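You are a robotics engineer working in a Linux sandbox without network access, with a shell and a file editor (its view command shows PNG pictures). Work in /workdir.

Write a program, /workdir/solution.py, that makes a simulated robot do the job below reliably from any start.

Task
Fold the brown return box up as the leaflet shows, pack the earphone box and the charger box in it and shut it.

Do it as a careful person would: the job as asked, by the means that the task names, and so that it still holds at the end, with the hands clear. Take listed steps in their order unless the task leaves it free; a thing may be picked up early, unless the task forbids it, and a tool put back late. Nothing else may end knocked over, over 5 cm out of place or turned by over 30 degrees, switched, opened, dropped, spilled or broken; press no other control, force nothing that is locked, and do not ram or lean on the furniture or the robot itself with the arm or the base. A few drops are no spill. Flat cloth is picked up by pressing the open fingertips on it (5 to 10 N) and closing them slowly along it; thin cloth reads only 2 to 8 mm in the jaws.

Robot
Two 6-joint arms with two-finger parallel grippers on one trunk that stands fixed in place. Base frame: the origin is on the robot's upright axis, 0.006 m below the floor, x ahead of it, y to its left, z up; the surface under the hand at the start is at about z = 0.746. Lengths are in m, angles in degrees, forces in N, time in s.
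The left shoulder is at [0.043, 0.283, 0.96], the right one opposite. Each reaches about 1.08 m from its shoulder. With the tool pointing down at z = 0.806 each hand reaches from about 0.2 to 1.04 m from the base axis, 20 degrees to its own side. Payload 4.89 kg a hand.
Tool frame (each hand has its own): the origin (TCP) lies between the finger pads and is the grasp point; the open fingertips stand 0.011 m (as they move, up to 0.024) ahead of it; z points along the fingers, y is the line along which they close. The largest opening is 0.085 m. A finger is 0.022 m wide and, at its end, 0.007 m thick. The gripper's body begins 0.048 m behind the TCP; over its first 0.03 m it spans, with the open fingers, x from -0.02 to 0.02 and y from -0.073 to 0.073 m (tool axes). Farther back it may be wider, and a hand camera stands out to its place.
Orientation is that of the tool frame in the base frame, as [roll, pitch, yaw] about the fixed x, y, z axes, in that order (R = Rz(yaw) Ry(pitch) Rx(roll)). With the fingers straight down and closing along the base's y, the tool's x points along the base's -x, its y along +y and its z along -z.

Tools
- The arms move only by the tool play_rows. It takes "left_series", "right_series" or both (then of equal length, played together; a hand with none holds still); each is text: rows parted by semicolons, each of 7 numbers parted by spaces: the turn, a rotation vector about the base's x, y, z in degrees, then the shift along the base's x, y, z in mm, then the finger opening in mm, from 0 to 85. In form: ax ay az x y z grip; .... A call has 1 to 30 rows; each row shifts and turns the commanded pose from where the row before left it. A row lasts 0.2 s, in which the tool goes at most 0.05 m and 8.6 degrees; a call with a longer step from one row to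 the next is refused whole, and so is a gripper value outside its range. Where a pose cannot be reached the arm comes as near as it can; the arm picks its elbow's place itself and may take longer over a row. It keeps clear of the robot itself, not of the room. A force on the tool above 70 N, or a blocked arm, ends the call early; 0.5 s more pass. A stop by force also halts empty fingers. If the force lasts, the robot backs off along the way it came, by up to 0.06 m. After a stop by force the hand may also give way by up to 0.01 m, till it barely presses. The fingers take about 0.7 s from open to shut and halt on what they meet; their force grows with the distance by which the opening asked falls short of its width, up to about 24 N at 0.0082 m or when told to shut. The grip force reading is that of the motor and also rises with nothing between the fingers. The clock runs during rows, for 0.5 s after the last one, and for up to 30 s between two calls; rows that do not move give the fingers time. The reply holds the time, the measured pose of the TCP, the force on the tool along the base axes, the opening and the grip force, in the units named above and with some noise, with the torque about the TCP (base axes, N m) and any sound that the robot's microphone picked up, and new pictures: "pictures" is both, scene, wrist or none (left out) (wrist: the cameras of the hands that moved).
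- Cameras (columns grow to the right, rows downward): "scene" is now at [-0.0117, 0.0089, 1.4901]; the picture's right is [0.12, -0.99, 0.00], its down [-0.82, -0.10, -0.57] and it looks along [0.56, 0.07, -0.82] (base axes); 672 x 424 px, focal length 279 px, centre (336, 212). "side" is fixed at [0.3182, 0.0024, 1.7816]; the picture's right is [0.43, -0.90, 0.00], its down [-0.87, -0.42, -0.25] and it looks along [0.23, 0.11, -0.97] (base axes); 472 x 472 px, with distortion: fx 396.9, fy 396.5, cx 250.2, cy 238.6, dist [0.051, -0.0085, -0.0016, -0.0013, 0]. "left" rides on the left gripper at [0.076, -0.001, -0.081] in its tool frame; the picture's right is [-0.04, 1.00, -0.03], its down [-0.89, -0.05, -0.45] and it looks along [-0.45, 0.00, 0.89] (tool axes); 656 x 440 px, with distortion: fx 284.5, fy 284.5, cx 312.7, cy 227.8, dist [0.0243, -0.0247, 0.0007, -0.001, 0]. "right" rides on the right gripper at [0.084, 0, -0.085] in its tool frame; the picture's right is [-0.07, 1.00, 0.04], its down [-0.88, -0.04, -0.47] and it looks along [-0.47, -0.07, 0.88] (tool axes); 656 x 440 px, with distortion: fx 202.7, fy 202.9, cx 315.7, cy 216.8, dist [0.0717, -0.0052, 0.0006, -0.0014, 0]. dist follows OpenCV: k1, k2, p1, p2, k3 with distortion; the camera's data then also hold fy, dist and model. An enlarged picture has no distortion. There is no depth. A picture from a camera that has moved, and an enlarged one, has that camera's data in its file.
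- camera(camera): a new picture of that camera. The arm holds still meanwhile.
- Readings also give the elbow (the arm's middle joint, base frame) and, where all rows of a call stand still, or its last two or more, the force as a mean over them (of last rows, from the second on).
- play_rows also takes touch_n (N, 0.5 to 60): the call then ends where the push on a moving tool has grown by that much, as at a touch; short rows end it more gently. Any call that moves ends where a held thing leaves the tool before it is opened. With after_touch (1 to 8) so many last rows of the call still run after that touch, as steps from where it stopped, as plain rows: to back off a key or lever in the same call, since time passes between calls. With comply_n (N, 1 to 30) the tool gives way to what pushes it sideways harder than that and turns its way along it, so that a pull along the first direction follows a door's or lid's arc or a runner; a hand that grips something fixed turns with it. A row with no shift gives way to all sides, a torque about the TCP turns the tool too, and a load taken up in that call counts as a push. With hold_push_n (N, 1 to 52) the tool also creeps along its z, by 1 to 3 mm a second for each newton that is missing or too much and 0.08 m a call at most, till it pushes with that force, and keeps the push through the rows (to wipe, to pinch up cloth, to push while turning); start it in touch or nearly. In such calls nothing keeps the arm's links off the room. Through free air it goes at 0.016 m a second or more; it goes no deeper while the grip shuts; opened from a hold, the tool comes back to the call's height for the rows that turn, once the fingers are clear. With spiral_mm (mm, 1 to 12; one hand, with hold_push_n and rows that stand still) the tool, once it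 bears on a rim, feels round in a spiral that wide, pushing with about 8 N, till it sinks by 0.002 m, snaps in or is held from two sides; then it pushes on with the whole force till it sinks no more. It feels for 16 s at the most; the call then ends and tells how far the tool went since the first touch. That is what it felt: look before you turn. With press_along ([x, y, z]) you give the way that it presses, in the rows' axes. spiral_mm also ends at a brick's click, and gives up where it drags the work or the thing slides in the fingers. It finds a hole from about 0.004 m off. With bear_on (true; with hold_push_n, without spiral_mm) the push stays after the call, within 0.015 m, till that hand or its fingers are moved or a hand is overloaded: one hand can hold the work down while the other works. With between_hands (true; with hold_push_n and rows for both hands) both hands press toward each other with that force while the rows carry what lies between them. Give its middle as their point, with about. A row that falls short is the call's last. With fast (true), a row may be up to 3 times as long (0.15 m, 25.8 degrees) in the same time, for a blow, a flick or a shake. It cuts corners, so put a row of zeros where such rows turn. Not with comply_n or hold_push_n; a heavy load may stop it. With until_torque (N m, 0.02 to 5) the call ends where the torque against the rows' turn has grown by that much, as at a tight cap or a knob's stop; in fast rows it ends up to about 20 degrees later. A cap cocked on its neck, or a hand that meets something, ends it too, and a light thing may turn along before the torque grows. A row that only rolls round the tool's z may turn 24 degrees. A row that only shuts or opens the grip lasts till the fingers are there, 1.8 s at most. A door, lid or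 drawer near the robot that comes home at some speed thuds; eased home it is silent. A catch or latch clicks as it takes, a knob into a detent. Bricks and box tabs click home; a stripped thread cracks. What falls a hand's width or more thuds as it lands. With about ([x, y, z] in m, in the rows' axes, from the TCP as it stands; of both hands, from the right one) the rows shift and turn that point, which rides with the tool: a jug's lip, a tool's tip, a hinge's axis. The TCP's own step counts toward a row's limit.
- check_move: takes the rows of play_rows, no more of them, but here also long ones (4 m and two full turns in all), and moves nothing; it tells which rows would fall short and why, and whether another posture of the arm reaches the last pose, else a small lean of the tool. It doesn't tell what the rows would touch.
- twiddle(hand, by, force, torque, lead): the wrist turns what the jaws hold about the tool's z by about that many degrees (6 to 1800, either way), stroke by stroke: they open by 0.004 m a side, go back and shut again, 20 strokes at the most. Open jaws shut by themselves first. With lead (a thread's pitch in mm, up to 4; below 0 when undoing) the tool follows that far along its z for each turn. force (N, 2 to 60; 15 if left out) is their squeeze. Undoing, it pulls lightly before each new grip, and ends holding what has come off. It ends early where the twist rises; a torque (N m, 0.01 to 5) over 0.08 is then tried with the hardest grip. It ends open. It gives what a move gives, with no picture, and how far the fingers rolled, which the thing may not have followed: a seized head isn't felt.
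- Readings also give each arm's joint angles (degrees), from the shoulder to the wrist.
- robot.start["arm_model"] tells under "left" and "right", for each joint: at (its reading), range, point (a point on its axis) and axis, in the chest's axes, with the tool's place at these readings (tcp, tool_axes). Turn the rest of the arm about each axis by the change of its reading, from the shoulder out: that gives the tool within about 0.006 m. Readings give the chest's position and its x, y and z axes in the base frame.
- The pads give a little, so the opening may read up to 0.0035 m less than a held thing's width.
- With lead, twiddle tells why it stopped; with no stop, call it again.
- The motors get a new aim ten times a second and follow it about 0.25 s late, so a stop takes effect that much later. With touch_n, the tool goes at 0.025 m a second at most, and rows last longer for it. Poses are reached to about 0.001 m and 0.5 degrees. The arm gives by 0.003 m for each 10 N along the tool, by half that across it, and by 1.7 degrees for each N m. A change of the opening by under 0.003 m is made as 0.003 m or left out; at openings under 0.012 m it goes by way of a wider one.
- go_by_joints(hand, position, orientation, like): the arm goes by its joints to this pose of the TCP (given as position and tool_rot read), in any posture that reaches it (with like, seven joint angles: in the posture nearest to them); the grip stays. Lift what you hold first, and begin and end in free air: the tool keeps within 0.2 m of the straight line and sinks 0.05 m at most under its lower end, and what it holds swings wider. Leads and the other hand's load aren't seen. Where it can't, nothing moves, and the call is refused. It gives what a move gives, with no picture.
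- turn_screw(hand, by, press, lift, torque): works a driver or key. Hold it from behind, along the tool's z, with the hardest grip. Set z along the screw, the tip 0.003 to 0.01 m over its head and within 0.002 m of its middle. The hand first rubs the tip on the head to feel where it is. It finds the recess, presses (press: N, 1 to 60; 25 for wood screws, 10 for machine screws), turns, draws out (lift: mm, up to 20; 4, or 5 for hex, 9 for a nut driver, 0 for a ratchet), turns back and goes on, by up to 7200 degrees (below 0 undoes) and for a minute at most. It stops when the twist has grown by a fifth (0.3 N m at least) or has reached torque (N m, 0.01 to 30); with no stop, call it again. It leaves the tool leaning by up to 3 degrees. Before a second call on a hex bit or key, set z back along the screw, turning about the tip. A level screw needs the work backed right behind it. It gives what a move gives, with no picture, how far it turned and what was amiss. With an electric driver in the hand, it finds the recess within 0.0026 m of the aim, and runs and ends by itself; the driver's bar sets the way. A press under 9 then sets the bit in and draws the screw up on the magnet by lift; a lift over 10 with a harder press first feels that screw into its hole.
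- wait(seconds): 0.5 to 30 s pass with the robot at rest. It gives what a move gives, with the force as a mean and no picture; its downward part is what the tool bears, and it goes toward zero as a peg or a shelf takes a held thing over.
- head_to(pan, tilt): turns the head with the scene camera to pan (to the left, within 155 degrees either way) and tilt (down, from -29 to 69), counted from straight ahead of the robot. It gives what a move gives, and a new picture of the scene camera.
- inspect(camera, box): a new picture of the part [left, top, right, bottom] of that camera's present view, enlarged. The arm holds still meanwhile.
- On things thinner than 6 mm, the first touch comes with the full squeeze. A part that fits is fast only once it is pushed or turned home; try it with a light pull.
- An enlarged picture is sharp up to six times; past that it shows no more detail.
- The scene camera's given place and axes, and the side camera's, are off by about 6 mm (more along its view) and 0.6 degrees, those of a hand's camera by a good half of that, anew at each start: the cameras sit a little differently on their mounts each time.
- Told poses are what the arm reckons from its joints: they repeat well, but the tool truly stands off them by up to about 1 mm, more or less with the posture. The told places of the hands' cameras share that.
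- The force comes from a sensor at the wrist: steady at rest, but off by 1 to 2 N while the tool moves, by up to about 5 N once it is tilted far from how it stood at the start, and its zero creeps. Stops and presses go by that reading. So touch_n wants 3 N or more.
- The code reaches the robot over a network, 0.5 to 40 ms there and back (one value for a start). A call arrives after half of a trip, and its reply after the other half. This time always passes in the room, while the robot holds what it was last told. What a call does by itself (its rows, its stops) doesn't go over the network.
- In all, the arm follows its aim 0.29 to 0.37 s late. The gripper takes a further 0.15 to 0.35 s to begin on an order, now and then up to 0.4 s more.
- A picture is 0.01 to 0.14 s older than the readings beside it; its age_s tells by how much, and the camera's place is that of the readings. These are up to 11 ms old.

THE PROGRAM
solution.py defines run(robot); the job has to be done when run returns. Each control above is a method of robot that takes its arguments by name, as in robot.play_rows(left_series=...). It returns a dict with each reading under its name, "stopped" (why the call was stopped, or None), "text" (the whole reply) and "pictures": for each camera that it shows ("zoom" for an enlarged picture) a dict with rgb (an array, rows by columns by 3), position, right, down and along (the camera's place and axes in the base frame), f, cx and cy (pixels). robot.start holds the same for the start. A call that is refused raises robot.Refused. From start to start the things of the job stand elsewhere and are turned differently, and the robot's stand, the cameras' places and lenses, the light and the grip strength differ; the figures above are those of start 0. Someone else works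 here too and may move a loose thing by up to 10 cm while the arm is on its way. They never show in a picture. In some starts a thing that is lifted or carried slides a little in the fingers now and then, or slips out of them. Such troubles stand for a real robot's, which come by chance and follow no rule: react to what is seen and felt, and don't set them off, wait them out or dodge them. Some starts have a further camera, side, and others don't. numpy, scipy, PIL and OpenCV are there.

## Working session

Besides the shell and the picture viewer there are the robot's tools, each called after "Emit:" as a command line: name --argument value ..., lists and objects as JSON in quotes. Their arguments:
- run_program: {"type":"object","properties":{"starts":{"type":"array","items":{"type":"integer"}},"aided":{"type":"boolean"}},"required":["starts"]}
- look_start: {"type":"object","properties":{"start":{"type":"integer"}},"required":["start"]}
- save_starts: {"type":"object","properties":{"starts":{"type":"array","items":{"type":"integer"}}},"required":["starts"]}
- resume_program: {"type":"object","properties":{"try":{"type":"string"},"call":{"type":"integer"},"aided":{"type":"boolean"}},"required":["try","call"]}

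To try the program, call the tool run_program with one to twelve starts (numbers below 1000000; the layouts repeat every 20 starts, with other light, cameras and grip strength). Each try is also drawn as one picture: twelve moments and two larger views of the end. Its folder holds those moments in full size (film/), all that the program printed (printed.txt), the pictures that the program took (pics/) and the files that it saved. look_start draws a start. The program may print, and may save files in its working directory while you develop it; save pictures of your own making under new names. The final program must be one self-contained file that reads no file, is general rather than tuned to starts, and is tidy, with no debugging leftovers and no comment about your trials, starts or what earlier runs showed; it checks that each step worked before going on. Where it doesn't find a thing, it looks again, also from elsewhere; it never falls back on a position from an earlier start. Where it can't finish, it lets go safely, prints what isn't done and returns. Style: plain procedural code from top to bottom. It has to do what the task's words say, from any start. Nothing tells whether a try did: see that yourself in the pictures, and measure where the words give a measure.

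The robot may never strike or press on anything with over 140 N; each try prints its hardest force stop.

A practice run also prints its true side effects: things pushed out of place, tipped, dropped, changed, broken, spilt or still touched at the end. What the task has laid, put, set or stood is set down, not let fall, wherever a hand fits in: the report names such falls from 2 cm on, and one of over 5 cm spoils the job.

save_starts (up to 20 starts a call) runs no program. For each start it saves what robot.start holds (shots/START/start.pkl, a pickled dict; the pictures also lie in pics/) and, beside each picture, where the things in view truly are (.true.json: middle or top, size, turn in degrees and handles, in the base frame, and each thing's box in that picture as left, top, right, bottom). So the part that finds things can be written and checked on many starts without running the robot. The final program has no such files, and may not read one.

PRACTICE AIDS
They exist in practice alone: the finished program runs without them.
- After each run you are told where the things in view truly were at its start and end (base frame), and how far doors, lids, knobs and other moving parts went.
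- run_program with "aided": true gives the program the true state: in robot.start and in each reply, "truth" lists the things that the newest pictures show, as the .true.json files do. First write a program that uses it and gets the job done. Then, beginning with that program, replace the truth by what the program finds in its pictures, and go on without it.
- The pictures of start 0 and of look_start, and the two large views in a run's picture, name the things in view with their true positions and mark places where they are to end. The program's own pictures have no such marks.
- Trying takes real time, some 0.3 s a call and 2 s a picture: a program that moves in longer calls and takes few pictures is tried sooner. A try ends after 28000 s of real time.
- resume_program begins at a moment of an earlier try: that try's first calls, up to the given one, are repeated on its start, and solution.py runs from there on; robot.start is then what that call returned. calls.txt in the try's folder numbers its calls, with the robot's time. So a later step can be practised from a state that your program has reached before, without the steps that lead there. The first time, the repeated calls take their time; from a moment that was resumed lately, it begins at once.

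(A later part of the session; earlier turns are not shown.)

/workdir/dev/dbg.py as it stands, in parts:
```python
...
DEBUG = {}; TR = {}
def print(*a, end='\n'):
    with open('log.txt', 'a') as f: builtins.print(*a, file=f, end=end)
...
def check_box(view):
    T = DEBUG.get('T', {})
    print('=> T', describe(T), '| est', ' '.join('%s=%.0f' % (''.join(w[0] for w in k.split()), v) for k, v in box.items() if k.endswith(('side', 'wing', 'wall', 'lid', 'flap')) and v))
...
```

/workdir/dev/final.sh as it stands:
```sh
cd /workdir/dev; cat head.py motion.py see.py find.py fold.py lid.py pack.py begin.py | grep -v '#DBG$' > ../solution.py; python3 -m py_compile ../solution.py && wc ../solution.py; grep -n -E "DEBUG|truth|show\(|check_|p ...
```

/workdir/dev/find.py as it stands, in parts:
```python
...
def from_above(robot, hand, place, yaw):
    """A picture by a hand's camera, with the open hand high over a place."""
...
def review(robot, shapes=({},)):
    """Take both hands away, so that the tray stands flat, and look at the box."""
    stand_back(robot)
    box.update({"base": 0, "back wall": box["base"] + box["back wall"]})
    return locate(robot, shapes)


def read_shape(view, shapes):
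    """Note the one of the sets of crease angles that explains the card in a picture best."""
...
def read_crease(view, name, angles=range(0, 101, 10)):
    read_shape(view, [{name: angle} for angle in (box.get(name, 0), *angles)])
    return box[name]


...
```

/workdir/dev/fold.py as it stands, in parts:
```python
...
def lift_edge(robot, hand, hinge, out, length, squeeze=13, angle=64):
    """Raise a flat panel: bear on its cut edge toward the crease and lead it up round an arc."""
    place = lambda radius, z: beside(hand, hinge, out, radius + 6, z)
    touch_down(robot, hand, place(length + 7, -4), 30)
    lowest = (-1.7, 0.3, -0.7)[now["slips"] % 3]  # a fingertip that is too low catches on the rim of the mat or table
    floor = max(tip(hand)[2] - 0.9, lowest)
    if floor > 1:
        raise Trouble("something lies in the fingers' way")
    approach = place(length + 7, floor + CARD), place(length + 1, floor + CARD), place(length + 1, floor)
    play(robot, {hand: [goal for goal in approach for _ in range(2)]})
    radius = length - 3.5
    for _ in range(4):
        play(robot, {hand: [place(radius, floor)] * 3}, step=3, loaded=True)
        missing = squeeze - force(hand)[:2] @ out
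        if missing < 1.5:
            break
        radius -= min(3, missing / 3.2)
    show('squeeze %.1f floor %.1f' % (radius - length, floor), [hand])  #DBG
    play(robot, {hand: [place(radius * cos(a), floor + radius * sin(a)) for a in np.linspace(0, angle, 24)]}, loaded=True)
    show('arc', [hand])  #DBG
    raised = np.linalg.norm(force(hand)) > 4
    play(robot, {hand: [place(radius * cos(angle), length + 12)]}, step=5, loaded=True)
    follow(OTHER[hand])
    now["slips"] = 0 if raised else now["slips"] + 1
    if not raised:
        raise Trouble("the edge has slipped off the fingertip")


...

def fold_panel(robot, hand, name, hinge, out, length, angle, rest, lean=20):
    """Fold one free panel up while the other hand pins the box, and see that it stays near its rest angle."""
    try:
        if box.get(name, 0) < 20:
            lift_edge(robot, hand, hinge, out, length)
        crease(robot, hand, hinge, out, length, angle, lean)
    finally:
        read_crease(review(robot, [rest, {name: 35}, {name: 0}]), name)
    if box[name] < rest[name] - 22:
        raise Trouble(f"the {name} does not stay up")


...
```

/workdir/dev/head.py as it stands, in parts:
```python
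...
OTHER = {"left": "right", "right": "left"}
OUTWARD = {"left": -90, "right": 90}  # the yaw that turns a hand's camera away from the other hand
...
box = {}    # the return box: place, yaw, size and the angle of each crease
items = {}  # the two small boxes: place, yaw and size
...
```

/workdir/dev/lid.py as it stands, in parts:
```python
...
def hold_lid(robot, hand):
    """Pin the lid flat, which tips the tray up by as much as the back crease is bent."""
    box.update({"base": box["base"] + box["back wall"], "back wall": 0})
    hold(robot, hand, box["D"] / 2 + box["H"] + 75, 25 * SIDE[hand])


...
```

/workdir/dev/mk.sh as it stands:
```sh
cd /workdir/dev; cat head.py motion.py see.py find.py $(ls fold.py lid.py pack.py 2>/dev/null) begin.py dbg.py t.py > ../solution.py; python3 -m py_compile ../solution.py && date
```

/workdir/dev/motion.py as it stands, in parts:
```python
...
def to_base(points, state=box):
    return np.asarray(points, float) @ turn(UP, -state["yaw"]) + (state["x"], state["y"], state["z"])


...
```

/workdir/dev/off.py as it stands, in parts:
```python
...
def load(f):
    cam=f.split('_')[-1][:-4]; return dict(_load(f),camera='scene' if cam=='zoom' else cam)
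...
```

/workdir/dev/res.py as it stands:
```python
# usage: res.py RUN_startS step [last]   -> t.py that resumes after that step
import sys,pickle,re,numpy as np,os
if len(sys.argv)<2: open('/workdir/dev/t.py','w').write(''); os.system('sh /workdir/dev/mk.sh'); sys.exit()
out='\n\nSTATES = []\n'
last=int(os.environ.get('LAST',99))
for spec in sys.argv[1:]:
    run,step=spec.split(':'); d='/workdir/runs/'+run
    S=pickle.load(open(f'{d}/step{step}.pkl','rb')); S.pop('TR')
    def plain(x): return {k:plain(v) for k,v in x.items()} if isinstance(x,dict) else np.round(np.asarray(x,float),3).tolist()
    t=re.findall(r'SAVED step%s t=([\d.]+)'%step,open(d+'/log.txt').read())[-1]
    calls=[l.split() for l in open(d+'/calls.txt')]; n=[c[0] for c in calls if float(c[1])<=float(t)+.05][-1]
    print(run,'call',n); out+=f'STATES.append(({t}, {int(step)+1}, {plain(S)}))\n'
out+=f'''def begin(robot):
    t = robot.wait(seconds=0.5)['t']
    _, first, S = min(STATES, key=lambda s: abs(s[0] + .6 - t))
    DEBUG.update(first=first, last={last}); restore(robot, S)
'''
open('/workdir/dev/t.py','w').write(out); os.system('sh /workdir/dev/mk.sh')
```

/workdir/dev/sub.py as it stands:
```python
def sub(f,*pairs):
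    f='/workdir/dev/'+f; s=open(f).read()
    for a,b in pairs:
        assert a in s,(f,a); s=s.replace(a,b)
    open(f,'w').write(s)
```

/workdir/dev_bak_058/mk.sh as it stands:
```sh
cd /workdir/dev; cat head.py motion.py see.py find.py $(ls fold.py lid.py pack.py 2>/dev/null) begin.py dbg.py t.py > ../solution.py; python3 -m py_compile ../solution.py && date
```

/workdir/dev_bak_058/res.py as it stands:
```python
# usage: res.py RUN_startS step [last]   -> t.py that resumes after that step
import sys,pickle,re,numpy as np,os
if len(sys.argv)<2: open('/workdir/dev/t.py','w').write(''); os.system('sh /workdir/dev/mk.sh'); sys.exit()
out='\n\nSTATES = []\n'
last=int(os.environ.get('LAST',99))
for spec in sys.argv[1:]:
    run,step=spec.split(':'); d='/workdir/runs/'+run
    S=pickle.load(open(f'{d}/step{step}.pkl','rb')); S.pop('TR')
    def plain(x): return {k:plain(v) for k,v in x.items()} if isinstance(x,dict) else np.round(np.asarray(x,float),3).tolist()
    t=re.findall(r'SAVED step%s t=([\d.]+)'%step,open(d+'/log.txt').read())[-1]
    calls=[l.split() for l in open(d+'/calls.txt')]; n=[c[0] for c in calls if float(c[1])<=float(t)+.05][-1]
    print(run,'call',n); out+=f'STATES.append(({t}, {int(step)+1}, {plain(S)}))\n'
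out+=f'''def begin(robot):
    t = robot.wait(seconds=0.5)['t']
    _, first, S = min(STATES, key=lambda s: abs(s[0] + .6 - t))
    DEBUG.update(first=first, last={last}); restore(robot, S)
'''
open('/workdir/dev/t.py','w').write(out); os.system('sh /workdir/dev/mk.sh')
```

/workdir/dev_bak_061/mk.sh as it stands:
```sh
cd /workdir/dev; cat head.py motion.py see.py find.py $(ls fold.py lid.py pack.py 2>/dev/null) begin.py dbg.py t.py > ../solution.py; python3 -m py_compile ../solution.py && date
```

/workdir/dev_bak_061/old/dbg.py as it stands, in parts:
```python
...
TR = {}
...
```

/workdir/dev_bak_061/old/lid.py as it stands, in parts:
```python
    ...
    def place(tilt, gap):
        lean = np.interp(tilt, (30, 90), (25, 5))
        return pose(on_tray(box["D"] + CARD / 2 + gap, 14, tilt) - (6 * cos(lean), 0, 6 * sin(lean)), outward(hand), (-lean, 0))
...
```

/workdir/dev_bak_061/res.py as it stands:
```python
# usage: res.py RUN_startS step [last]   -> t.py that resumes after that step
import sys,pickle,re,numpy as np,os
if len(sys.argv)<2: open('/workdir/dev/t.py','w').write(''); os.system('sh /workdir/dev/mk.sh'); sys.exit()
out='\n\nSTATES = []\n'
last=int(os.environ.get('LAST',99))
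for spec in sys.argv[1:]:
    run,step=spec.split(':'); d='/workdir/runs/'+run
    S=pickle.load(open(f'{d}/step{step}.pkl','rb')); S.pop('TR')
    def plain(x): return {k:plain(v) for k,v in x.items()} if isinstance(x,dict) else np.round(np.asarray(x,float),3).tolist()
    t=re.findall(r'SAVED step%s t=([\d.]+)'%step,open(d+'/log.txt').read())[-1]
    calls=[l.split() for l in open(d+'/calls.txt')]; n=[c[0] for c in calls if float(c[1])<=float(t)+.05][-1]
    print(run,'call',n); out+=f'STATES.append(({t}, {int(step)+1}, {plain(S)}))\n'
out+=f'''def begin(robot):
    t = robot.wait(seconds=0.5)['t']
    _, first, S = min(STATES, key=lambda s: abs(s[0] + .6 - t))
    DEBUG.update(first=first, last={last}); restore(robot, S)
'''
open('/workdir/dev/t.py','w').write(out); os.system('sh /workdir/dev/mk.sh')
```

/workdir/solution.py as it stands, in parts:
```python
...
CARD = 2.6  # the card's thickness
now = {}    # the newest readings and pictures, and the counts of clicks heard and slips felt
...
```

```bash
cd /workdir && python3 - <<'EOF'
import sys; sys.path.insert(0,'dev')
from sub import sub
sub('fold.py',('''def fold_panel(robot, hand, name,''','''def review_panel(robot, hand, name, rest):
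    """See how far a panel stands up. The flap takes a look from above: from the front it looks like a tilted lid."""
    view = review(robot, [rest, {name: 35}, {name: 0}])
    if name == "flap":
        view = from_above(robot, hand, to_base((box["D"] + box["H"], 0, 0)), box["yaw"] + OUTWARD[hand])
        read_shape(view, [{"back wall": back, name: angle} for back in range(2, 27, 3) for angle in range(0, 76, 15)])
    read_crease(view, name)
    print('  panel', name, box[name], end=' '); check_box(view)  #DBG


def fold_panel(robot, hand, name,'''),
('''        read_crease(review(robot, [rest, {name: 35}, {name: 0}]), name)
''','''        review_panel(robot, hand, name, rest)
'''))
EOF
LAST=7 python3 dev/res.py 047_start79:5 057_start9379:5 047_start64:5
cat >> dev/t.py <<'EOF'
    for it in items.values(): it.setdefault('proportion', 1.146 if it is items['earphone box'] else 1.695); it.setdefault('placed', False)
_fold_panel = fold_panel
def fold_panel(robot, hand, name, hinge, out, length, angle, rest, lean=20):
    if name == 'flap' and not DEBUG.get('done'):
        DEBUG['done'] = 1
        def rep(tag):
            review_panel(robot, hand, name, rest)
            print('##', tag, 'est', box['back wall'], box['flap'], 'true', [TR.get(k, {}).get('now') for k in ('back wall', 'lid', 'lid flap')])
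        rep('flat'); hold_lid(robot, OTHER[hand]); lift_edge(robot, hand, hinge, out, length)
        rep('lifted'); hold_lid(robot, OTHER[hand])
    _fold_panel(robot, hand, name, hinge, out, length, angle, rest, lean)
    if name == 'flap': print('## creased est', box['back wall'], box['flap'], 'true', [TR.get(k, {}).get('now') for k in ('back wall', 'lid', 'lid flap')])
EOF
sh dev/mk.sh; python3 -c "
import pickle; print(pickle.load(open('runs/047_start79/step5.pkl','rb'))['items'])"
```

```text
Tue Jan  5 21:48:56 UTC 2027
047_start79 call 219
057_start9379 call 227
047_start64 call 217
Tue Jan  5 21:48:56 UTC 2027
{'earphone box': {'x': np.float64(489.2147189945111), 'y': np.float64(273.4995405787065), 'z': np.float64(737.8960482894419), 'yaw': np.float64(110.84191610248361), 'width': np.float64(58.12771092568134), 'length': np.float64(60.00103919588619), 'height': 18, 'inside': False, 'placed': False}, 'charger box': {'x': np.float64(412.59897817672964), 'y': np.float64(-306.7366114855386), 'z': np.float64(737.8960482894419), 'yaw': np.float64(-137.16350423257873), 'width': np.float64(44.445632064478815), 'length': np.float64(75.39763958283591), 'height': 18, 'inside': False, 'placed': False}}
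```

```bash
cd /workdir && sed -n '/for it in items.values/,$p' dev/t.py > dev/t_flap.py && LAST=7 python3 dev/res.py 047_start74:5 057_start9379:5 047_start64:5 && cat dev/t_flap.py >> dev/t.py && sh dev/mk.sh; grep -o "STATES.append(([0-9.]*" dev/t.py
```

```text
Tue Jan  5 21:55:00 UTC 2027
047_start74 call 239
057_start9379 call 227
047_start64 call 217
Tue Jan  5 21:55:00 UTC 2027
STATES.append((589.1
STATES.append((557.0
STATES.append((521.8
```

Emit:
resume_program --try "047_start74" --call 239 --aided true

```text
start 74: the program ran to its end; ended at 986 s after 173 calls; force stops 0; side effects: none; picture: runs/062_start74/film.png
truly, at the start (base frame, m): brown return box middle [0.482, 0.05, 0.74], turned -109.0 degrees; earphone box middle [0.433, 0.421, 0.748], turned -8.0 degrees; brown return box inside top [0.484, 0.049, 0.742], turned -109.0 degrees; charger box middle [0.332, -0.132, 0.747], turned -148.0 degrees; brown return box right back ear middle [0.544, -0.088, 0.74], turned to 0.0 degrees (shut 90.0, open 0.0); brown return box left side middle [0.519, 0.154, 0.74], turned to -0.0 degrees (shut 90.0, open 0.0); leaflet middle [0.852, 0.315, 0.871], turned -77.0 degrees; brown return box right lid wing middle [0.649, -0.113, 0.74], turned to 0.0 degrees (shut 90.0, open 0.0); brown return box left back ear middle [0.617, 0.119, 0.74], turned to 0.0 degrees (shut 90.0, open 0.0); brown return box left front ear middle [0.422, 0.187, 0.74], turned to -0.0 degrees (shut 90.0, open 0.0); brown return box right side middle [0.446, -0.054, 0.74], turned to -0.0 degrees (shut 90.0, open 0.0); brown return box back wall middle [0.583, 0.014, 0.74], turned to -0.0 degrees (shut 90.0, open 0.0); brown return box lid middle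 [0.678, -0.019, 0.74], turned to 0.0 degrees (shut 90.0, open 0.0); brown return box right front ear middle [0.349, -0.02, 0.74], turned to -0.0 degrees (shut 90.0, open 0.0); brown return box left lid wing middle [0.714, 0.073, 0.74], turned to 0.0 degrees (shut 90.0, open 0.0); brown return box lid flap middle [0.77, -0.051, 0.74], turned to 0.0 degrees (shut 90.0, open 0.0)
truly, at the end (base frame, m): brown return box middle [0.46, 0.009, 0.74], turned -90.0 degrees; earphone box middle [0.463, 0.046, 0.751], turned -90.0 degrees; brown return box inside top [0.461, 0.009, 0.742], turned -90.0 degrees; charger box middle [0.465, -0.023, 0.75], turned -90.0 degrees; teal t-shirt middle [0.594, -0.505, 0.779], its own corners (two of the hem, then the upper outer ends) [[0.583, -0.47, 0.744], [0.568, -0.493, 0.744], [0.609, -0.579, 0.744], [0.53, -0.403, 0.744]], the middle of its top edge [0.624, -0.452, 0.746], 19% lying open; returns basket middle [0.589, -0.499, 0.762], turned -92.0 degrees; green plug middle [0.508, 0.611, 0.744], turned -91.0 degrees; green lead middle [0.405, 0.667, 0.741]; brown return box left side middle [0.459, 0.09, 0.769], turned to 89.7 degrees (shut 90.0, open 0.0); brown return box right side middle [0.46, -0.072, 0.769], turned to 90.1 degrees (shut 90.0, open 0.0); brown return box left front ear middle [0.385, 0.063, 0.769], turned to 89.6 degrees (shut 90.0, open 0.0); brown return box right front ear middle [0.385, -0.045, 0.768], turned to 89.6 degrees (shut 90.0, open 0.0); brown return box left back ear middle [0.536, 0.061, 0.769], turned to 86.9 degrees (shut 90.0, open 0.0); green plug middle [0.555, 0.714, 0.744], turned -79.0 degrees; brown return box wall top middle [0.385, 0.009, 0.797], turned to 93.8 degrees (shut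 90.0, open 0.0)
truly, parts that move: brown return box right back ear turns from 90 (shut) to 0 (open) degrees: 0 at the start, -76.1 to 163.7 on the way, 87.4 at the end; brown return box left side turns from 90 (shut) to 0 (open) degrees: -0 at the start, -0 to 160.6 on the way, 89.7 at the end; brown return box right lid wing turns from 90 (shut) to 0 (open) degrees: 0 at the start, 0 to 172 on the way, 103.1 at the end; brown return box left back ear turns from 90 (shut) to 0 (open) degrees: 0 at the start, -77.1 to 163 on the way, 86.9 at the end; brown return box left front ear turns from 90 (shut) to 0 (open) degrees: -0 at the start, -77.3 to 160.5 on the way, 89.6 at the end; brown return box right side turns from 90 (shut) to 0 (open) degrees: -0 at the start, -0 to 160.3 on the way, 90.1 at the end; brown return box back wall turns from 90 (shut) to 0 (open) degrees: -0 at the start, -0.1 to 89.1 on the way, 6.4 at the end; brown return box lid turns from 90 (shut) to 0 (open) degrees: 0 at the start, -0.7 to 0.1 on the way, -0.5 at the end
```

Emit:
resume_program --try "047_start64" --call 217 --aided true

```text
start 64: the program ran to its end; ended at 847 s after 138 calls; force stops 0; side effects: none; picture: runs/063_start64/film.png
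truly, at the start (base frame, m): brown return box middle [0.575, 0.032, 0.748], turned -81.0 degrees; earphone box middle [0.455, 0.37, 0.755], turned -97.0 degrees; brown return box inside top [0.576, 0.032, 0.749], turned -81.0 degrees; charger box middle [0.57, -0.204, 0.756], turned -42.0 degrees; brown return box left side middle [0.555, 0.15, 0.748], turned to 0.0 degrees (shut 90.0, open 0.0); brown return box left back ear middle [0.649, 0.166, 0.748], turned to 0.0 degrees (shut 90.0, open 0.0); brown return box left front ear middle [0.457, 0.134, 0.748], turned to -0.0 degrees (shut 90.0, open 0.0); brown return box right side middle [0.594, -0.087, 0.748], turned to 0.0 degrees (shut 90.0, open 0.0); brown return box right back ear middle [0.688, -0.071, 0.748], turned to 0.0 degrees (shut 90.0, open 0.0); brown return box right front ear middle [0.497, -0.103, 0.748], turned to -0.0 degrees (shut 90.0, open 0.0); brown return box left lid wing middle [0.743, 0.171, 0.748], turned to 0.0 degrees (shut 90.0, open 0.0); green plug middle [0.557, 0.567, 0.751], turned -81.0 degrees; brown return box right lid wing middle [0.779, -0.045, 0.748], turned to 0.0 degrees (shut 90.0, open 0.0); brown return box back wall middle [0.669, 0.047, 0.748], turned to -0.0 degrees (shut 90.0, open 0.0); brown return box front wall middle [0.48, 0.016, 0.748], turned to -0.0 degrees (shut 90.0, open 0.0); brown return box wall top middle [0.452, 0.011, 0.748], turned to -0.0 degrees (shut 90.0, open 0.0)
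truly, at the end (base frame, m): brown return box middle [0.501, 0.0, 0.748], turned -90.0 degrees; earphone box middle [0.504, 0.046, 0.758], turned -90.0 degrees; brown return box inside top [0.502, 0.0, 0.749], turned -90.0 degrees; charger box middle [0.505, -0.022, 0.759], turned -90.0 degrees; green plug middle [0.557, 0.567, 0.751], turned -81.0 degrees; green lead middle [0.451, 0.627, 0.749]; brown return box right side middle [0.5, -0.096, 0.773], turned to 90.0 degrees (shut 90.0, open 0.0); brown return box left side middle [0.501, 0.095, 0.773], turned to 90.0 degrees (shut 90.0, open 0.0); green plug middle [0.591, 0.637, 0.751], turned -115.0 degrees; brown return box left front ear middle [0.434, 0.063, 0.773], turned to 89.6 degrees (shut 90.0, open 0.0); brown return box right front ear middle [0.433, -0.064, 0.773], turned to 89.6 degrees (shut 90.0, open 0.0); teal t-shirt middle [0.723, -0.53, 0.786], its own corners (two of the hem, then the upper outer ends) [[0.71, -0.496, 0.752], [0.697, -0.52, 0.752], [0.744, -0.602, 0.751], [0.653, -0.433, 0.751]], the middle of its top edge [0.75, -0.475, 0.754], 19% lying open; returns basket middle [0.718, -0.524, 0.768], turned -88.0 degrees; black plug middle [0.544, 0.719, 0.751], turned -80.0 degrees
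truly, parts that move: brown return box left side turns from 90 (shut) to 0 (open) degrees: 0 at the start, 0 to 159.6 on the way, 90 at the end; brown return box left back ear turns from 90 (shut) to 0 (open) degrees: 0 at the start, -74.6 to 162.6 on the way, 86.7 at the end; brown return box left front ear turns from 90 (shut) to 0 (open) degrees: -0 at the start, -74.8 to 156.9 on the way, 89.6 at the end; brown return box right side turns from 90 (shut) to 0 (open) degrees: 0 at the start, 0 to 159.3 on the way, 90 at the end; brown return box right back ear turns from 90 (shut) to 0 (open) degrees: 0 at the start, -73.5 to 163.2 on the way, 87.1 at the end; brown return box right front ear turns from 90 (shut) to 0 (open) degrees: -0 at the start, -73.7 to 157.9 on the way, 89.6 at the end; brown return box left lid wing turns from 90 (shut) to 0 (open) degrees: 0 at the start, 0 to 172 on the way, 103 at the end; brown return box right lid wing turns from 90 (shut) to 0 (open) degrees: 0 at the start, 0 to 172 on the way, 103 at the end
```

```bash
cd /workdir && grep -h "##\|TROUBLE\|SAVED\|out of reach" runs/06[23]_*/log.txt | cut -c1-160
```

```text
## flat est 2 10 true [4.1, -0.6, 0.2]
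TROUBLE the edge has slipped off the fingertip
TROUBLE the edge has slipped off the fingertip
## creased est 5 70 true [6.4, -0.5, 65.1]
SAVED step6 t=911.1
SAVED step7 t=985.7
## flat est 11 0 true [11.2, 0.0, 0.1]
## lifted est 8 30 true [10.9, -1.2, 28.2]
## creased est 8 70 true [12.1, 0.1, 66.4]
SAVED step6 t=773.9
SAVED step7 t=846.7
```

```bash
cd /workdir && sed -n '/## flat/,/## creased/p' runs/062_start74/log.txt | grep -v "find \|room" | cut -c1-170; echo; grep -h -A1 "^squeeze" runs/047_start74/log.txt | tail -5 | cut -c1-150; echo; for f in runs/047_*/log.txt runs/057_*/log.txt; do grep "^squeeze" $f | tail -1 | cut -c1-120 | tr '\n' ' '; grep "^arc" $f | tail -1 | grep -o "F \[.*\]"; done
```

```text
## flat est 2 10 true [4.1, -0.6, 0.2]
  loc 25 0.93/0.90 mv [-1.3 -0.2] 0.1 => T [2.7 0.6 5.7] -0 4  | est ls=90 rs=90 fw=90 iw=90 lw=103 rw=104 f=3
squeeze -15.5 floor -1.2 t=769 | l [325.4  40.4   2.4] err [1.9 0.5 3.6] F [3.5 0.8 7. ] w 0.0
arc t=775 | l [301.9  39.8  28. ] err [ 0.2 -0.1 -0.6] F [-1.2  1.1  0.3] w 0.0
TROUBLE the edge has slipped off the fingertip
  T  [2.7 0.6 5.7] -0 4 
  loc 25 0.94/1.00 mv [1.1 0.1] -0.1 => T [ 1.6  0.5 -0.3] -0 0  | est bw=5 ls=90 rs=90 fw=89 iw=90 lw=105 rw=105 f=-2
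  loc 25 0.95/0.90 mv [ 0.2 -0.2] 0.0 => T [1.5 0.7 6.7] -0 5 bw=5 | est ls=90 rs=90 fw=88 iw=90 lw=104 rw=105 f=1
squeeze -15.5 floor 0.3 t=815 | l [324.8  40.5   2.7] err [1.3 0.5 2.4] F [1.2 0.7 5. ] w 0.0
arc t=820 | l [301.4  40.6  29.7] err [-0.5  0.7 -0.4] F [-1.1  1.5  0.5] w 0.0
  loc 25 0.91/0.68 0.91/0.65 0.94/1.00 mv [ 0.1 -0.1] 0.0 => T [ 1.4  0.6 -0.3] -0 0  | est bw=5 ls=90 rs=90 fw=89 iw=90 lw=104 rw=104
  shape {'back wall': 5, 'flap': 0} [ -165   -53  -171  -479 -1004 -1694     0  -149  -163  -435  -988 -1707]
  shape {'flap': 0} [    0     0  -119  -172  -163  -291  -604  -988 -1457 -1976 -2539 -2935]
  panel flap 0 => T [ 1.4  0.6 -0.3] -0 0  | est bw=5 ls=90 rs=90 fw=89 iw=90 lw=104 rw=104
TROUBLE the edge has slipped off the fingertip
  T  [ 1.4  0.6 -0.3] -0 0 
  loc 25 0.93/1.00 mv [-0.1 -0.1] -0.0 => T [ 1.5  0.7 -0.3] -0 0  | est bw=5 ls=90 rs=90 fw=89 iw=90 lw=104 rw=104
  loc 25 0.95/0.90 mv [ 0.9 -0. ] 0.0 => T [0.6 0.7 7.7] -0 6  | est ls=90 rs=90 fw=88 iw=90 lw=104 rw=104
squeeze -6.7 floor -0.7 t=869 | l [334.4  40.2   0.4] err [4.8 0.3 1.1] F [11.7 -0.8  1.1] w 0.0
arc t=874 | l [309.1  40.3  41.9] err [3.1 0.4 4.9] F [6.5 1.3 9.5] w 0.0
  loc 25 0.91/1.00 0.90/0.99 0.92/0.98 mv [-0.7 -0.4] 0.0 => T [ 1.3  1.  -0.3] -0 0  | est bw=6 ls=90 rs=90 fw=88 iw=90 lw=104 rw=104 f=68
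  shape {'back wall': 5, 'flap': 60} [ -974 -1046  -965  -639   -87  -240 -1073 -1136  -996  -635     0  -145]
  shape {'flap': 70} [ -190 -1264 -1327 -1305 -1187  -983  -646  -190     0  -605 -1222 -1631]
  panel flap 70 => T [ 1.3  1.  -0.3] -0 0 lf=65 | est bw=5 ls=90 rs=90 fw=88 iw=90 lw=104 rw=104 f=70
## creased est 5 70 true [6.4, -0.5, 65.1]

squeeze -6.8 floor -1.5 t=677 | r [ 223.6 -129.8   -0.3] err [ 0.6 -5.   1.2] F [ -0.4 -13.2   4.7] w 0.0
arc t=683 | r [ 223.3 -105.5   40.5] err [ 0.3 -4.2  4.6] F [ -2.6 -10.8  10.7] w 0.0
--
squeeze -6.5 floor -1.3 t=742 | l [334.1  40.6  -0.4] err [4.3 0.6 0.9] F [13.2  0.1  1.5] w 0.0
arc t=747 | l [309.8  40.8  41.5] err [3.7 0.7 4.9] F [ 7.9  2.9 10. ] w 0.0

squeeze -4.7 floor -1.2 t=685 | l [316.4  39.8  -0.3] err [ 3.5 -0.2  0.9] F [13.2 -2.3  0.6] w 0.0 F [ 7.7 -0.5  7.7]
squeeze -4.8 floor -1.5 t=673 | r [332.9 -39.8  -0.6] err [ 4.  -0.   0.9] F [12.1  1.2  1.4] w 0.0 F [ 7.6 -0.5  6.7]
squeeze -5.9 floor -1.2 t=669 | r [298.9 -40.6  -0.4] err [ 5.  -0.6  0.8] F [11.7  0.4  0. ] w 0.0 F [ 7.9 -1.   6.8]
squeeze -5.1 floor -1.0 t=681 | l [297.5  39.4   0. ] err [ 4.2 -0.4  1. ] F [13.3 -1.1  1.1] w 0.0 F [ 8.4 -0.5  7.2]
squeeze -3.5 floor -0.5 t=736 | r [321.9 -39.9   0.5] err [ 2.9 -0.1  1. ] F [11.9  1.9  1.7] w 0.0 F [7.2 1.7 5.7]
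squeeze -6.2 floor -1.2 t=664 | r [312.5 -40.9   0.3] err [ 4.9 -0.8  1.5] F [12.3  0.5 -1. ] w 0.0 F [ 8.  -1.6  5.8]
squeeze -4.6 floor -1.7 t=733 | r [316.1 -40.3  -0.9] err [ 3.6 -0.3  0.8] F [12.8  1.1  0.2] w 0.0 F [9.2 0.1 6.1]
squeeze -4.6 floor -1.6 t=726 | r [287.  -40.3  -0.5] err [ 3.4 -0.3  1.1] F [11.9  1.2  0. ] w 0.0 F [8.2 1.2 5.7]
squeeze -6.5 floor -1.3 t=742 | l [334.1  40.6  -0.4] err [4.3 0.6 0.9] F [13.2  0.1  1.5] w 0.0 F [ 7.9  2.9 10. ]
squeeze -3.5 floor -1.5 t=712 | l [330.6  40.3  -0.2] err [3.4 0.3 1.3] F [11.6 -2.4  1. ] w 0.0 F [6.9 0.5 6.8]
squeeze -5.4 floor -0.5 t=674 | r [307.5 -40.2   0.1] err [ 3.6 -0.3  0.6] F [12.6  1.3  1.5] w 0.0 F [ 8.7 -0.1  6.5]
squeeze -6.8 floor -0.7 t=687 | r [327.2 -40.4   0.2] err [ 4.8 -0.6  0.9] F [11.7  1.9  0.4] w 0.0 F [ 7.5 -0.5  6.9]
squeeze -5.1 floor -0.6 t=673 | r [305.  -40.5   0.4] err [ 3.6 -0.5  1. ] F [12.3  0.1  1.7] w 0.0 F [ 7.8 -1.2  6.6]
squeeze -4.7 floor -1.5 t=703 | r [328.2 -39.5  -0.6] err [3.9 0.3 0.9] F [12.8  1.7  1.2] w 0.0 F [ 7.4 -0.6  7. ]
```

```bash
cd /workdir && python3 - <<'EOF'
import sys; sys.path.insert(0,'dev')
from sub import sub
sub('fold.py',('''    lowest = (-1.7, 0.3, -0.7)[now["slips"] % 3]  # a fingertip that is too low catches on the rim of the mat or table
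''','''    # too low a fingertip catches on the rim of the mat or table, and too near a one lands on the panel
    lowest, gap = ((-1.7, 1), (0.3, 4), (-0.7, 3))[now["slips"] % 3]
'''),
('place(length + 1, floor + CARD), place(length + 1, floor)','place(length + gap, floor + CARD), place(length + gap, floor)'),
('''    read_crease(view, name)
    print('  panel\'''','''    if read_crease(view, name) < 20:
        box[name] = 0
    print('  panel\''''))
EOF
python3 dev/res.py; sh dev/final.sh | head -1; cp solution.py final_064.py; rm -rf dev_bak_064; cp -r dev dev_bak_064; diff final_061.py final_064.py
```

```text
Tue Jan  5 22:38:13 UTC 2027
 1273  8559 62105 ../solution.py
646c646,647
<     lowest = (-1.7, 0.3, -0.7)[now["slips"] % 3]  # a fingertip that is too low catches on the rim of the mat or table
---
>     # too low a fingertip catches on the rim of the mat or table, and too near a one lands on the panel
>     lowest, gap = ((-1.7, 1), (0.3, 4), (-0.7, 3))[now["slips"] % 3]
650c651
<     approach = place(length + 7, floor + CARD), place(length + 1, floor + CARD), place(length + 1, floor)
---
>     approach = place(length + 7, floor + CARD), place(length + gap, floor + CARD), place(length + gap, floor)
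683a685,694
> def review_panel(robot, hand, name, rest):
>     """See how far a panel stands up. The flap takes a look from above: from the front it looks like a tilted lid."""
>     view = review(robot, [rest, {name: 35}, {name: 0}])
>     if name == "flap":
>         view = from_above(robot, hand, to_base((box["D"] + box["H"], 0, 0)), box["yaw"] + OUTWARD[hand])
>         read_shape(view, [{"back wall": back, name: angle} for back in range(2, 27, 3) for angle in range(0, 76, 15)])
>     if read_crease(view, name) < 20:
>         box[name] = 0
> 
> 
691c702
<         read_crease(review(robot, [rest, {name: 35}, {name: 0}]), name)
---
>         review_panel(robot, hand, name, rest)
```

Emit:
run_program --starts '[60014,61100,62203,63305,64406,65511,66613,67716,68818,69917,70109,71234]'

```text
start 60014: the program ran to its end; ended at 891 s after 366 calls; force stops 0; side effects: none; picture: runs/064_start60014/film.png
truly, at the start (base frame, m): brown return box middle [0.482, 0.05, 0.74], turned -109.0 degrees; earphone box middle [0.433, 0.421, 0.748], turned -8.0 degrees; brown return box inside top [0.484, 0.049, 0.742], turned -109.0 degrees; charger box middle [0.332, -0.132, 0.747], turned -148.0 degrees; brown return box right back ear middle [0.544, -0.088, 0.74], turned to 0.0 degrees (shut 90.0, open 0.0); brown return box right lid wing middle [0.649, -0.113, 0.74], turned to 0.0 degrees (shut 90.0, open 0.0); brown return box back wall middle [0.583, 0.014, 0.74], turned to -0.0 degrees (shut 90.0, open 0.0); brown return box lid middle [0.678, -0.019, 0.74], turned to 0.0 degrees (shut 90.0, open 0.0); brown return box right side middle [0.446, -0.054, 0.74], turned to -0.0 degrees (shut 90.0, open 0.0); brown return box lid flap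 middle [0.77, -0.051, 0.74], turned to 0.0 degrees (shut 90.0, open 0.0); leaflet middle [0.852, 0.315, 0.871], turned -77.0 degrees; brown return box left lid wing middle [0.714, 0.073, 0.74], turned to 0.0 degrees (shut 90.0, open 0.0); brown return box left back ear middle [0.617, 0.119, 0.74], turned to 0.0 degrees (shut 90.0, open 0.0); brown return box right front ear middle [0.349, -0.02, 0.74], turned to -0.0 degrees (shut 90.0, open 0.0); brown return box left side middle [0.519, 0.154, 0.74], turned to -0.0 degrees (shut 90.0, open 0.0); brown return box front wall middle [0.382, 0.085, 0.74], turned to -0.0 degrees (shut 90.0, open 0.0)
truly, at the end (base frame, m): brown return box middle [0.463, 0.004, 0.74], turned -91.0 degrees; earphone box middle [0.466, 0.044, 0.751], turned -91.0 degrees; brown return box inside top [0.465, 0.004, 0.742], turned -91.0 degrees; charger box middle [0.468, -0.026, 0.75], turned -91.0 degrees; teal t-shirt middle [0.594, -0.505, 0.779], its own corners (two of the hem, then the upper outer ends) [[0.583, -0.47, 0.744], [0.568, -0.493, 0.744], [0.609, -0.579, 0.744], [0.53, -0.403, 0.744]], the middle of its top edge [0.624, -0.452, 0.746], 19% lying open; returns basket middle [0.589, -0.499, 0.762], turned -92.0 degrees; green plug middle [0.508, 0.611, 0.744], turned -91.0 degrees; green lead middle [0.405, 0.667, 0.741]; brown return box left side middle [0.465, 0.086, 0.769], turned to 89.4 degrees (shut 90.0, open 0.0); brown return box left lid wing middle [0.468, 0.079, 0.775], turned to 95.5 degrees (shut 90.0, open 0.0); brown return box right side middle [0.461, -0.078, 0.769], turned to 89.3 degrees (shut 90.0, open 0.0); brown return box right lid wing middle [0.465, -0.068, 0.775], turned to 102.4 degrees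 (shut 90.0, open 0.0); brown return box left front ear middle [0.389, 0.06, 0.769], turned to 89.6 degrees (shut 90.0, open 0.0); brown return box right front ear middle [0.387, -0.048, 0.769], turned to 89.6 degrees (shut 90.0, open 0.0); green plug middle [0.555, 0.714, 0.744], turned -79.0 degrees; brown return box left back ear middle [0.539, 0.055, 0.769], turned to 89.5 degrees (shut 90.0, open 0.0)
truly, parts that move: brown return box right back ear turns from 90 (shut) to 0 (open) degrees: 0 at the start, -76.7 to 162.2 on the way, 89.5 at the end; brown return box right lid wing turns from 90 (shut) to 0 (open) degrees: 0 at the start, 0 to 172 on the way, 102.4 at the end; brown return box back wall turns from 90 (shut) to 0 (open) degrees: -0 at the start, -0.3 to 90.4 on the way, 87.8 at the end; brown return box lid turns from 90 (shut) to 0 (open) degrees: 0 at the start, -1.9 to 92.3 on the way, 92.3 at the end; brown return box right side turns from 90 (shut) to 0 (open) degrees: -0 at the start, -0 to 160.5 on the way, 89.3 at the end; brown return box lid flap turns from 90 (shut) to 0 (open) degrees: 0 at the start, 0 to 109.1 on the way, 87.5 at the end; brown return box left lid wing turns from 90 (shut) to 0 (open) degrees: 0 at the start, 0 to 172 on the way, 95.5 at the end; brown return box left back ear turns from 90 (shut) to 0 (open) degrees: 0 at the start, -76.3 to 161.3 on the way, 89.5 at the end

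start 61100: the program ran to its end; ended at 1058 s after 426 calls; force stops 0; side effects: none; picture: runs/064_start61100/film.png
truly, at the start (base frame, m): brown return box middle [0.496, 0.003, 0.747], turned -57.0 degrees; earphone box middle [0.547, 0.316, 0.755], turned -47.0 degrees; brown return box inside top [0.498, 0.004, 0.749], turned -57.0 degrees; charger box middle [0.524, -0.229, 0.755], turned -95.0 degrees; brown return box right front ear middle [0.472, -0.141, 0.747], turned to -0.0 degrees (shut 90.0, open 0.0); brown return box right side middle [0.555, -0.087, 0.747], turned to -0.0 degrees (shut 90.0, open 0.0); brown return box front wall middle [0.409, -0.054, 0.747], turned to -0.0 degrees (shut 90.0, open 0.0); brown return box wall top middle [0.382, -0.072, 0.747], turned to -0.0 degrees (shut 90.0, open 0.0); brown return box inner wall middle [0.355, -0.089, 0.747], turned to -0.0 degrees (shut 90.0, open 0.0); brown return box right back ear middle [0.64, -0.031, 0.747], turned to 0.0 degrees (shut 90.0, open 0.0); brown return box left lid wing middle [0.618, 0.197, 0.747], turned to 0.0 degrees (shut 90.0, open 0.0); brown return box back wall middle [0.584, 0.06, 0.747], turned to -0.0 degrees (shut 90.0, open 0.0); brown return box lid middle [0.668, 0.115, 0.747], turned to 0.0 degrees (shut 90.0, open 0.0); brown return box lid flap middle [0.747, 0.166, 0.747], turned to 0.0 degrees (shut 90.0, open 0.0); brown return box left back ear middle [0.523, 0.149, 0.747], turned to 0.0 degrees (shut 90.0, open 0.0); brown return box left front ear middle [0.355, 0.039, 0.747], turned to -0.0 degrees (shut 90.0, open 0.0)
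truly, at the end (base frame, m): brown return box middle [0.475, -0.002, 0.747], turned -92.0 degrees; earphone box middle [0.479, 0.035, 0.758], turned -91.0 degrees; brown return box inside top [0.477, -0.002, 0.749], turned -92.0 degrees; charger box middle [0.479, -0.03, 0.758], turned -91.0 degrees; green lead middle [0.496, 0.562, 0.748]; green plug middle [0.618, 0.5, 0.751], turned -81.0 degrees; green plug middle [0.627, 0.605, 0.751], turned -91.0 degrees; brown return box right side middle [0.473, -0.081, 0.777], turned to 89.7 degrees (shut 90.0, open 0.0); brown return box right lid wing middle [0.477, -0.072, 0.784], turned to 101.5 degrees (shut 90.0, open 0.0); brown return box left side middle [0.478, 0.077, 0.777], turned to 89.5 degrees (shut 90.0, open 0.0); brown return box left lid wing middle [0.481, 0.07, 0.783], turned to 95.7 degrees (shut 90.0, open 0.0); brown return box right front ear middle [0.401, -0.051, 0.777], turned to 89.5 degrees (shut 90.0, open 0.0); brown return box left front ear middle [0.404, 0.052, 0.777], turned to 89.5 degrees (shut 90.0, open 0.0)
truly, parts that move: brown return box right front ear turns from 90 (shut) to 0 (open) degrees: -0 at the start, -76.7 to 158.2 on the way, 89.5 at the end; brown return box right side turns from 90 (shut) to 0 (open) degrees: -0 at the start, -0 to 160.4 on the way, 89.7 at the end; brown return box front wall turns from 90 (shut) to 0 (open) degrees: -0 at the start, -0 to 90.5 on the way, 89.5 at the end; brown return box wall top turns from 90 (shut) to 0 (open) degrees: -0 at the start, -0.2 to 92.6 on the way, 91.7 at the end; brown return box inner wall turns from 90 (shut) to 0 (open) degrees: -0 at the start, -0 to 109.8 on the way, 87.6 at the end; brown return box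 right back ear turns from 90 (shut) to 0 (open) degrees: 0 at the start, -76.5 to 163.1 on the way, 89.5 at the end; brown return box left lid wing turns from 90 (shut) to 0 (open) degrees: 0 at the start, 0 to 172 on the way, 95.7 at the end; brown return box back wall turns from 90 (shut) to 0 (open) degrees: -0 at the start, -0.5 to 90.4 on the way, 87.9 at the end

start 62203: the program ran to its end; ended at 914 s after 372 calls; force stops 0; side effects: none; picture: runs/064_start62203/film.png
truly, at the start (base frame, m): brown return box middle [0.443, -0.049, 0.746], turned -118.0 degrees; earphone box middle [0.479, 0.231, 0.753], turned 74.0 degrees; brown return box inside top [0.445, -0.05, 0.748], turned -118.0 degrees; charger box middle [0.388, -0.266, 0.754], turned 51.0 degrees; brown return box right lid wing middle [0.577, -0.245, 0.746], turned to 0.0 degrees (shut 90.0, open 0.0); brown return box right back ear middle [0.478, -0.205, 0.746], turned to 0.0 degrees (shut 90.0, open 0.0); brown return box left side middle [0.501, 0.058, 0.746], turned to -0.0 degrees (shut 90.0, open 0.0); brown return box left front ear middle [0.407, 0.108, 0.746], turned to -0.0 degrees (shut 90.0, open 0.0); brown return box lid middle [0.626, -0.147, 0.746], turned to 0.0 degrees (shut 90.0, open 0.0); brown return box left back ear middle [0.592, 0.009, 0.746], turned to 0.0 degrees (shut 90.0, open 0.0); brown return box back wall middle [0.537, -0.099, 0.746], turned to -0.0 degrees (shut 90.0, open 0.0); brown return box right side middle [0.386, -0.156, 0.746], turned to -0.0 degrees (shut 90.0, open 0.0); brown return box lid flap middle [0.711, -0.192, 0.746], turned to 0.0 degrees (shut 90.0, open 0.0); brown return box front wall middle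 [0.35, 0.001, 0.746], turned to -0.0 degrees (shut 90.0, open 0.0); brown return box wall top middle [0.322, 0.016, 0.746], turned to -0.0 degrees (shut 90.0, open 0.0); teal t-shirt middle [0.596, -0.601, 0.785], its own corners (two of the hem, then the upper outer ends) [[0.585, -0.566, 0.75], [0.57, -0.589, 0.75], [0.611, -0.675, 0.75], [0.533, -0.499, 0.75]], the middle of its top edge [0.627, -0.548, 0.752], 19% lying open
truly, at the end (base frame, m): brown return box middle [0.46, -0.016, 0.746], turned -91.0 degrees; earphone box middle [0.465, 0.027, 0.756], turned 89.0 degrees; brown return box inside top [0.462, -0.016, 0.748], turned -91.0 degrees; charger box middle [0.463, -0.046, 0.757], turned 88.0 degrees; green plug middle [0.512, 0.53, 0.75], turned -117.0 degrees; green lead middle [0.404, 0.6, 0.747]; green plug middle [0.539, 0.588, 0.75], turned -109.0 degrees; teal t-shirt middle [0.596, -0.601, 0.785], its own corners (two of the hem, then the upper outer ends) [[0.585, -0.566, 0.75], [0.57, -0.589, 0.75], [0.611, -0.675, 0.75], [0.533, -0.499, 0.75]], the middle of its top edge [0.627, -0.548, 0.752], 19% lying open; returns basket middle [0.591, -0.595, 0.767], turned -92.0 degrees; brown return box right side middle [0.458, -0.109, 0.774], turned to 89.3 degrees (shut 90.0, open 0.0); brown return box right lid wing middle [0.462, -0.1, 0.781], turned to 102.0 degrees (shut 90.0, open 0.0); brown return box right front ear middle [0.384, -0.076, 0.775], turned to 89.6 degrees (shut 90.0, open 0.0); brown return box left side middle [0.462, 0.078, 0.774], turned to 89.3 degrees (shut 90.0, open 0.0); black plug middle [0.523, 0.686, 0.749], turned -92.0 degrees; brown return box left lid wing middle [0.466, 0.071, 0.781], turned to 95.7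 degrees (shut 90.0, open 0.0); brown return box right back ear middle [0.534, -0.082, 0.775], turned to 89.5 degrees (shut 90.0, open 0.0)
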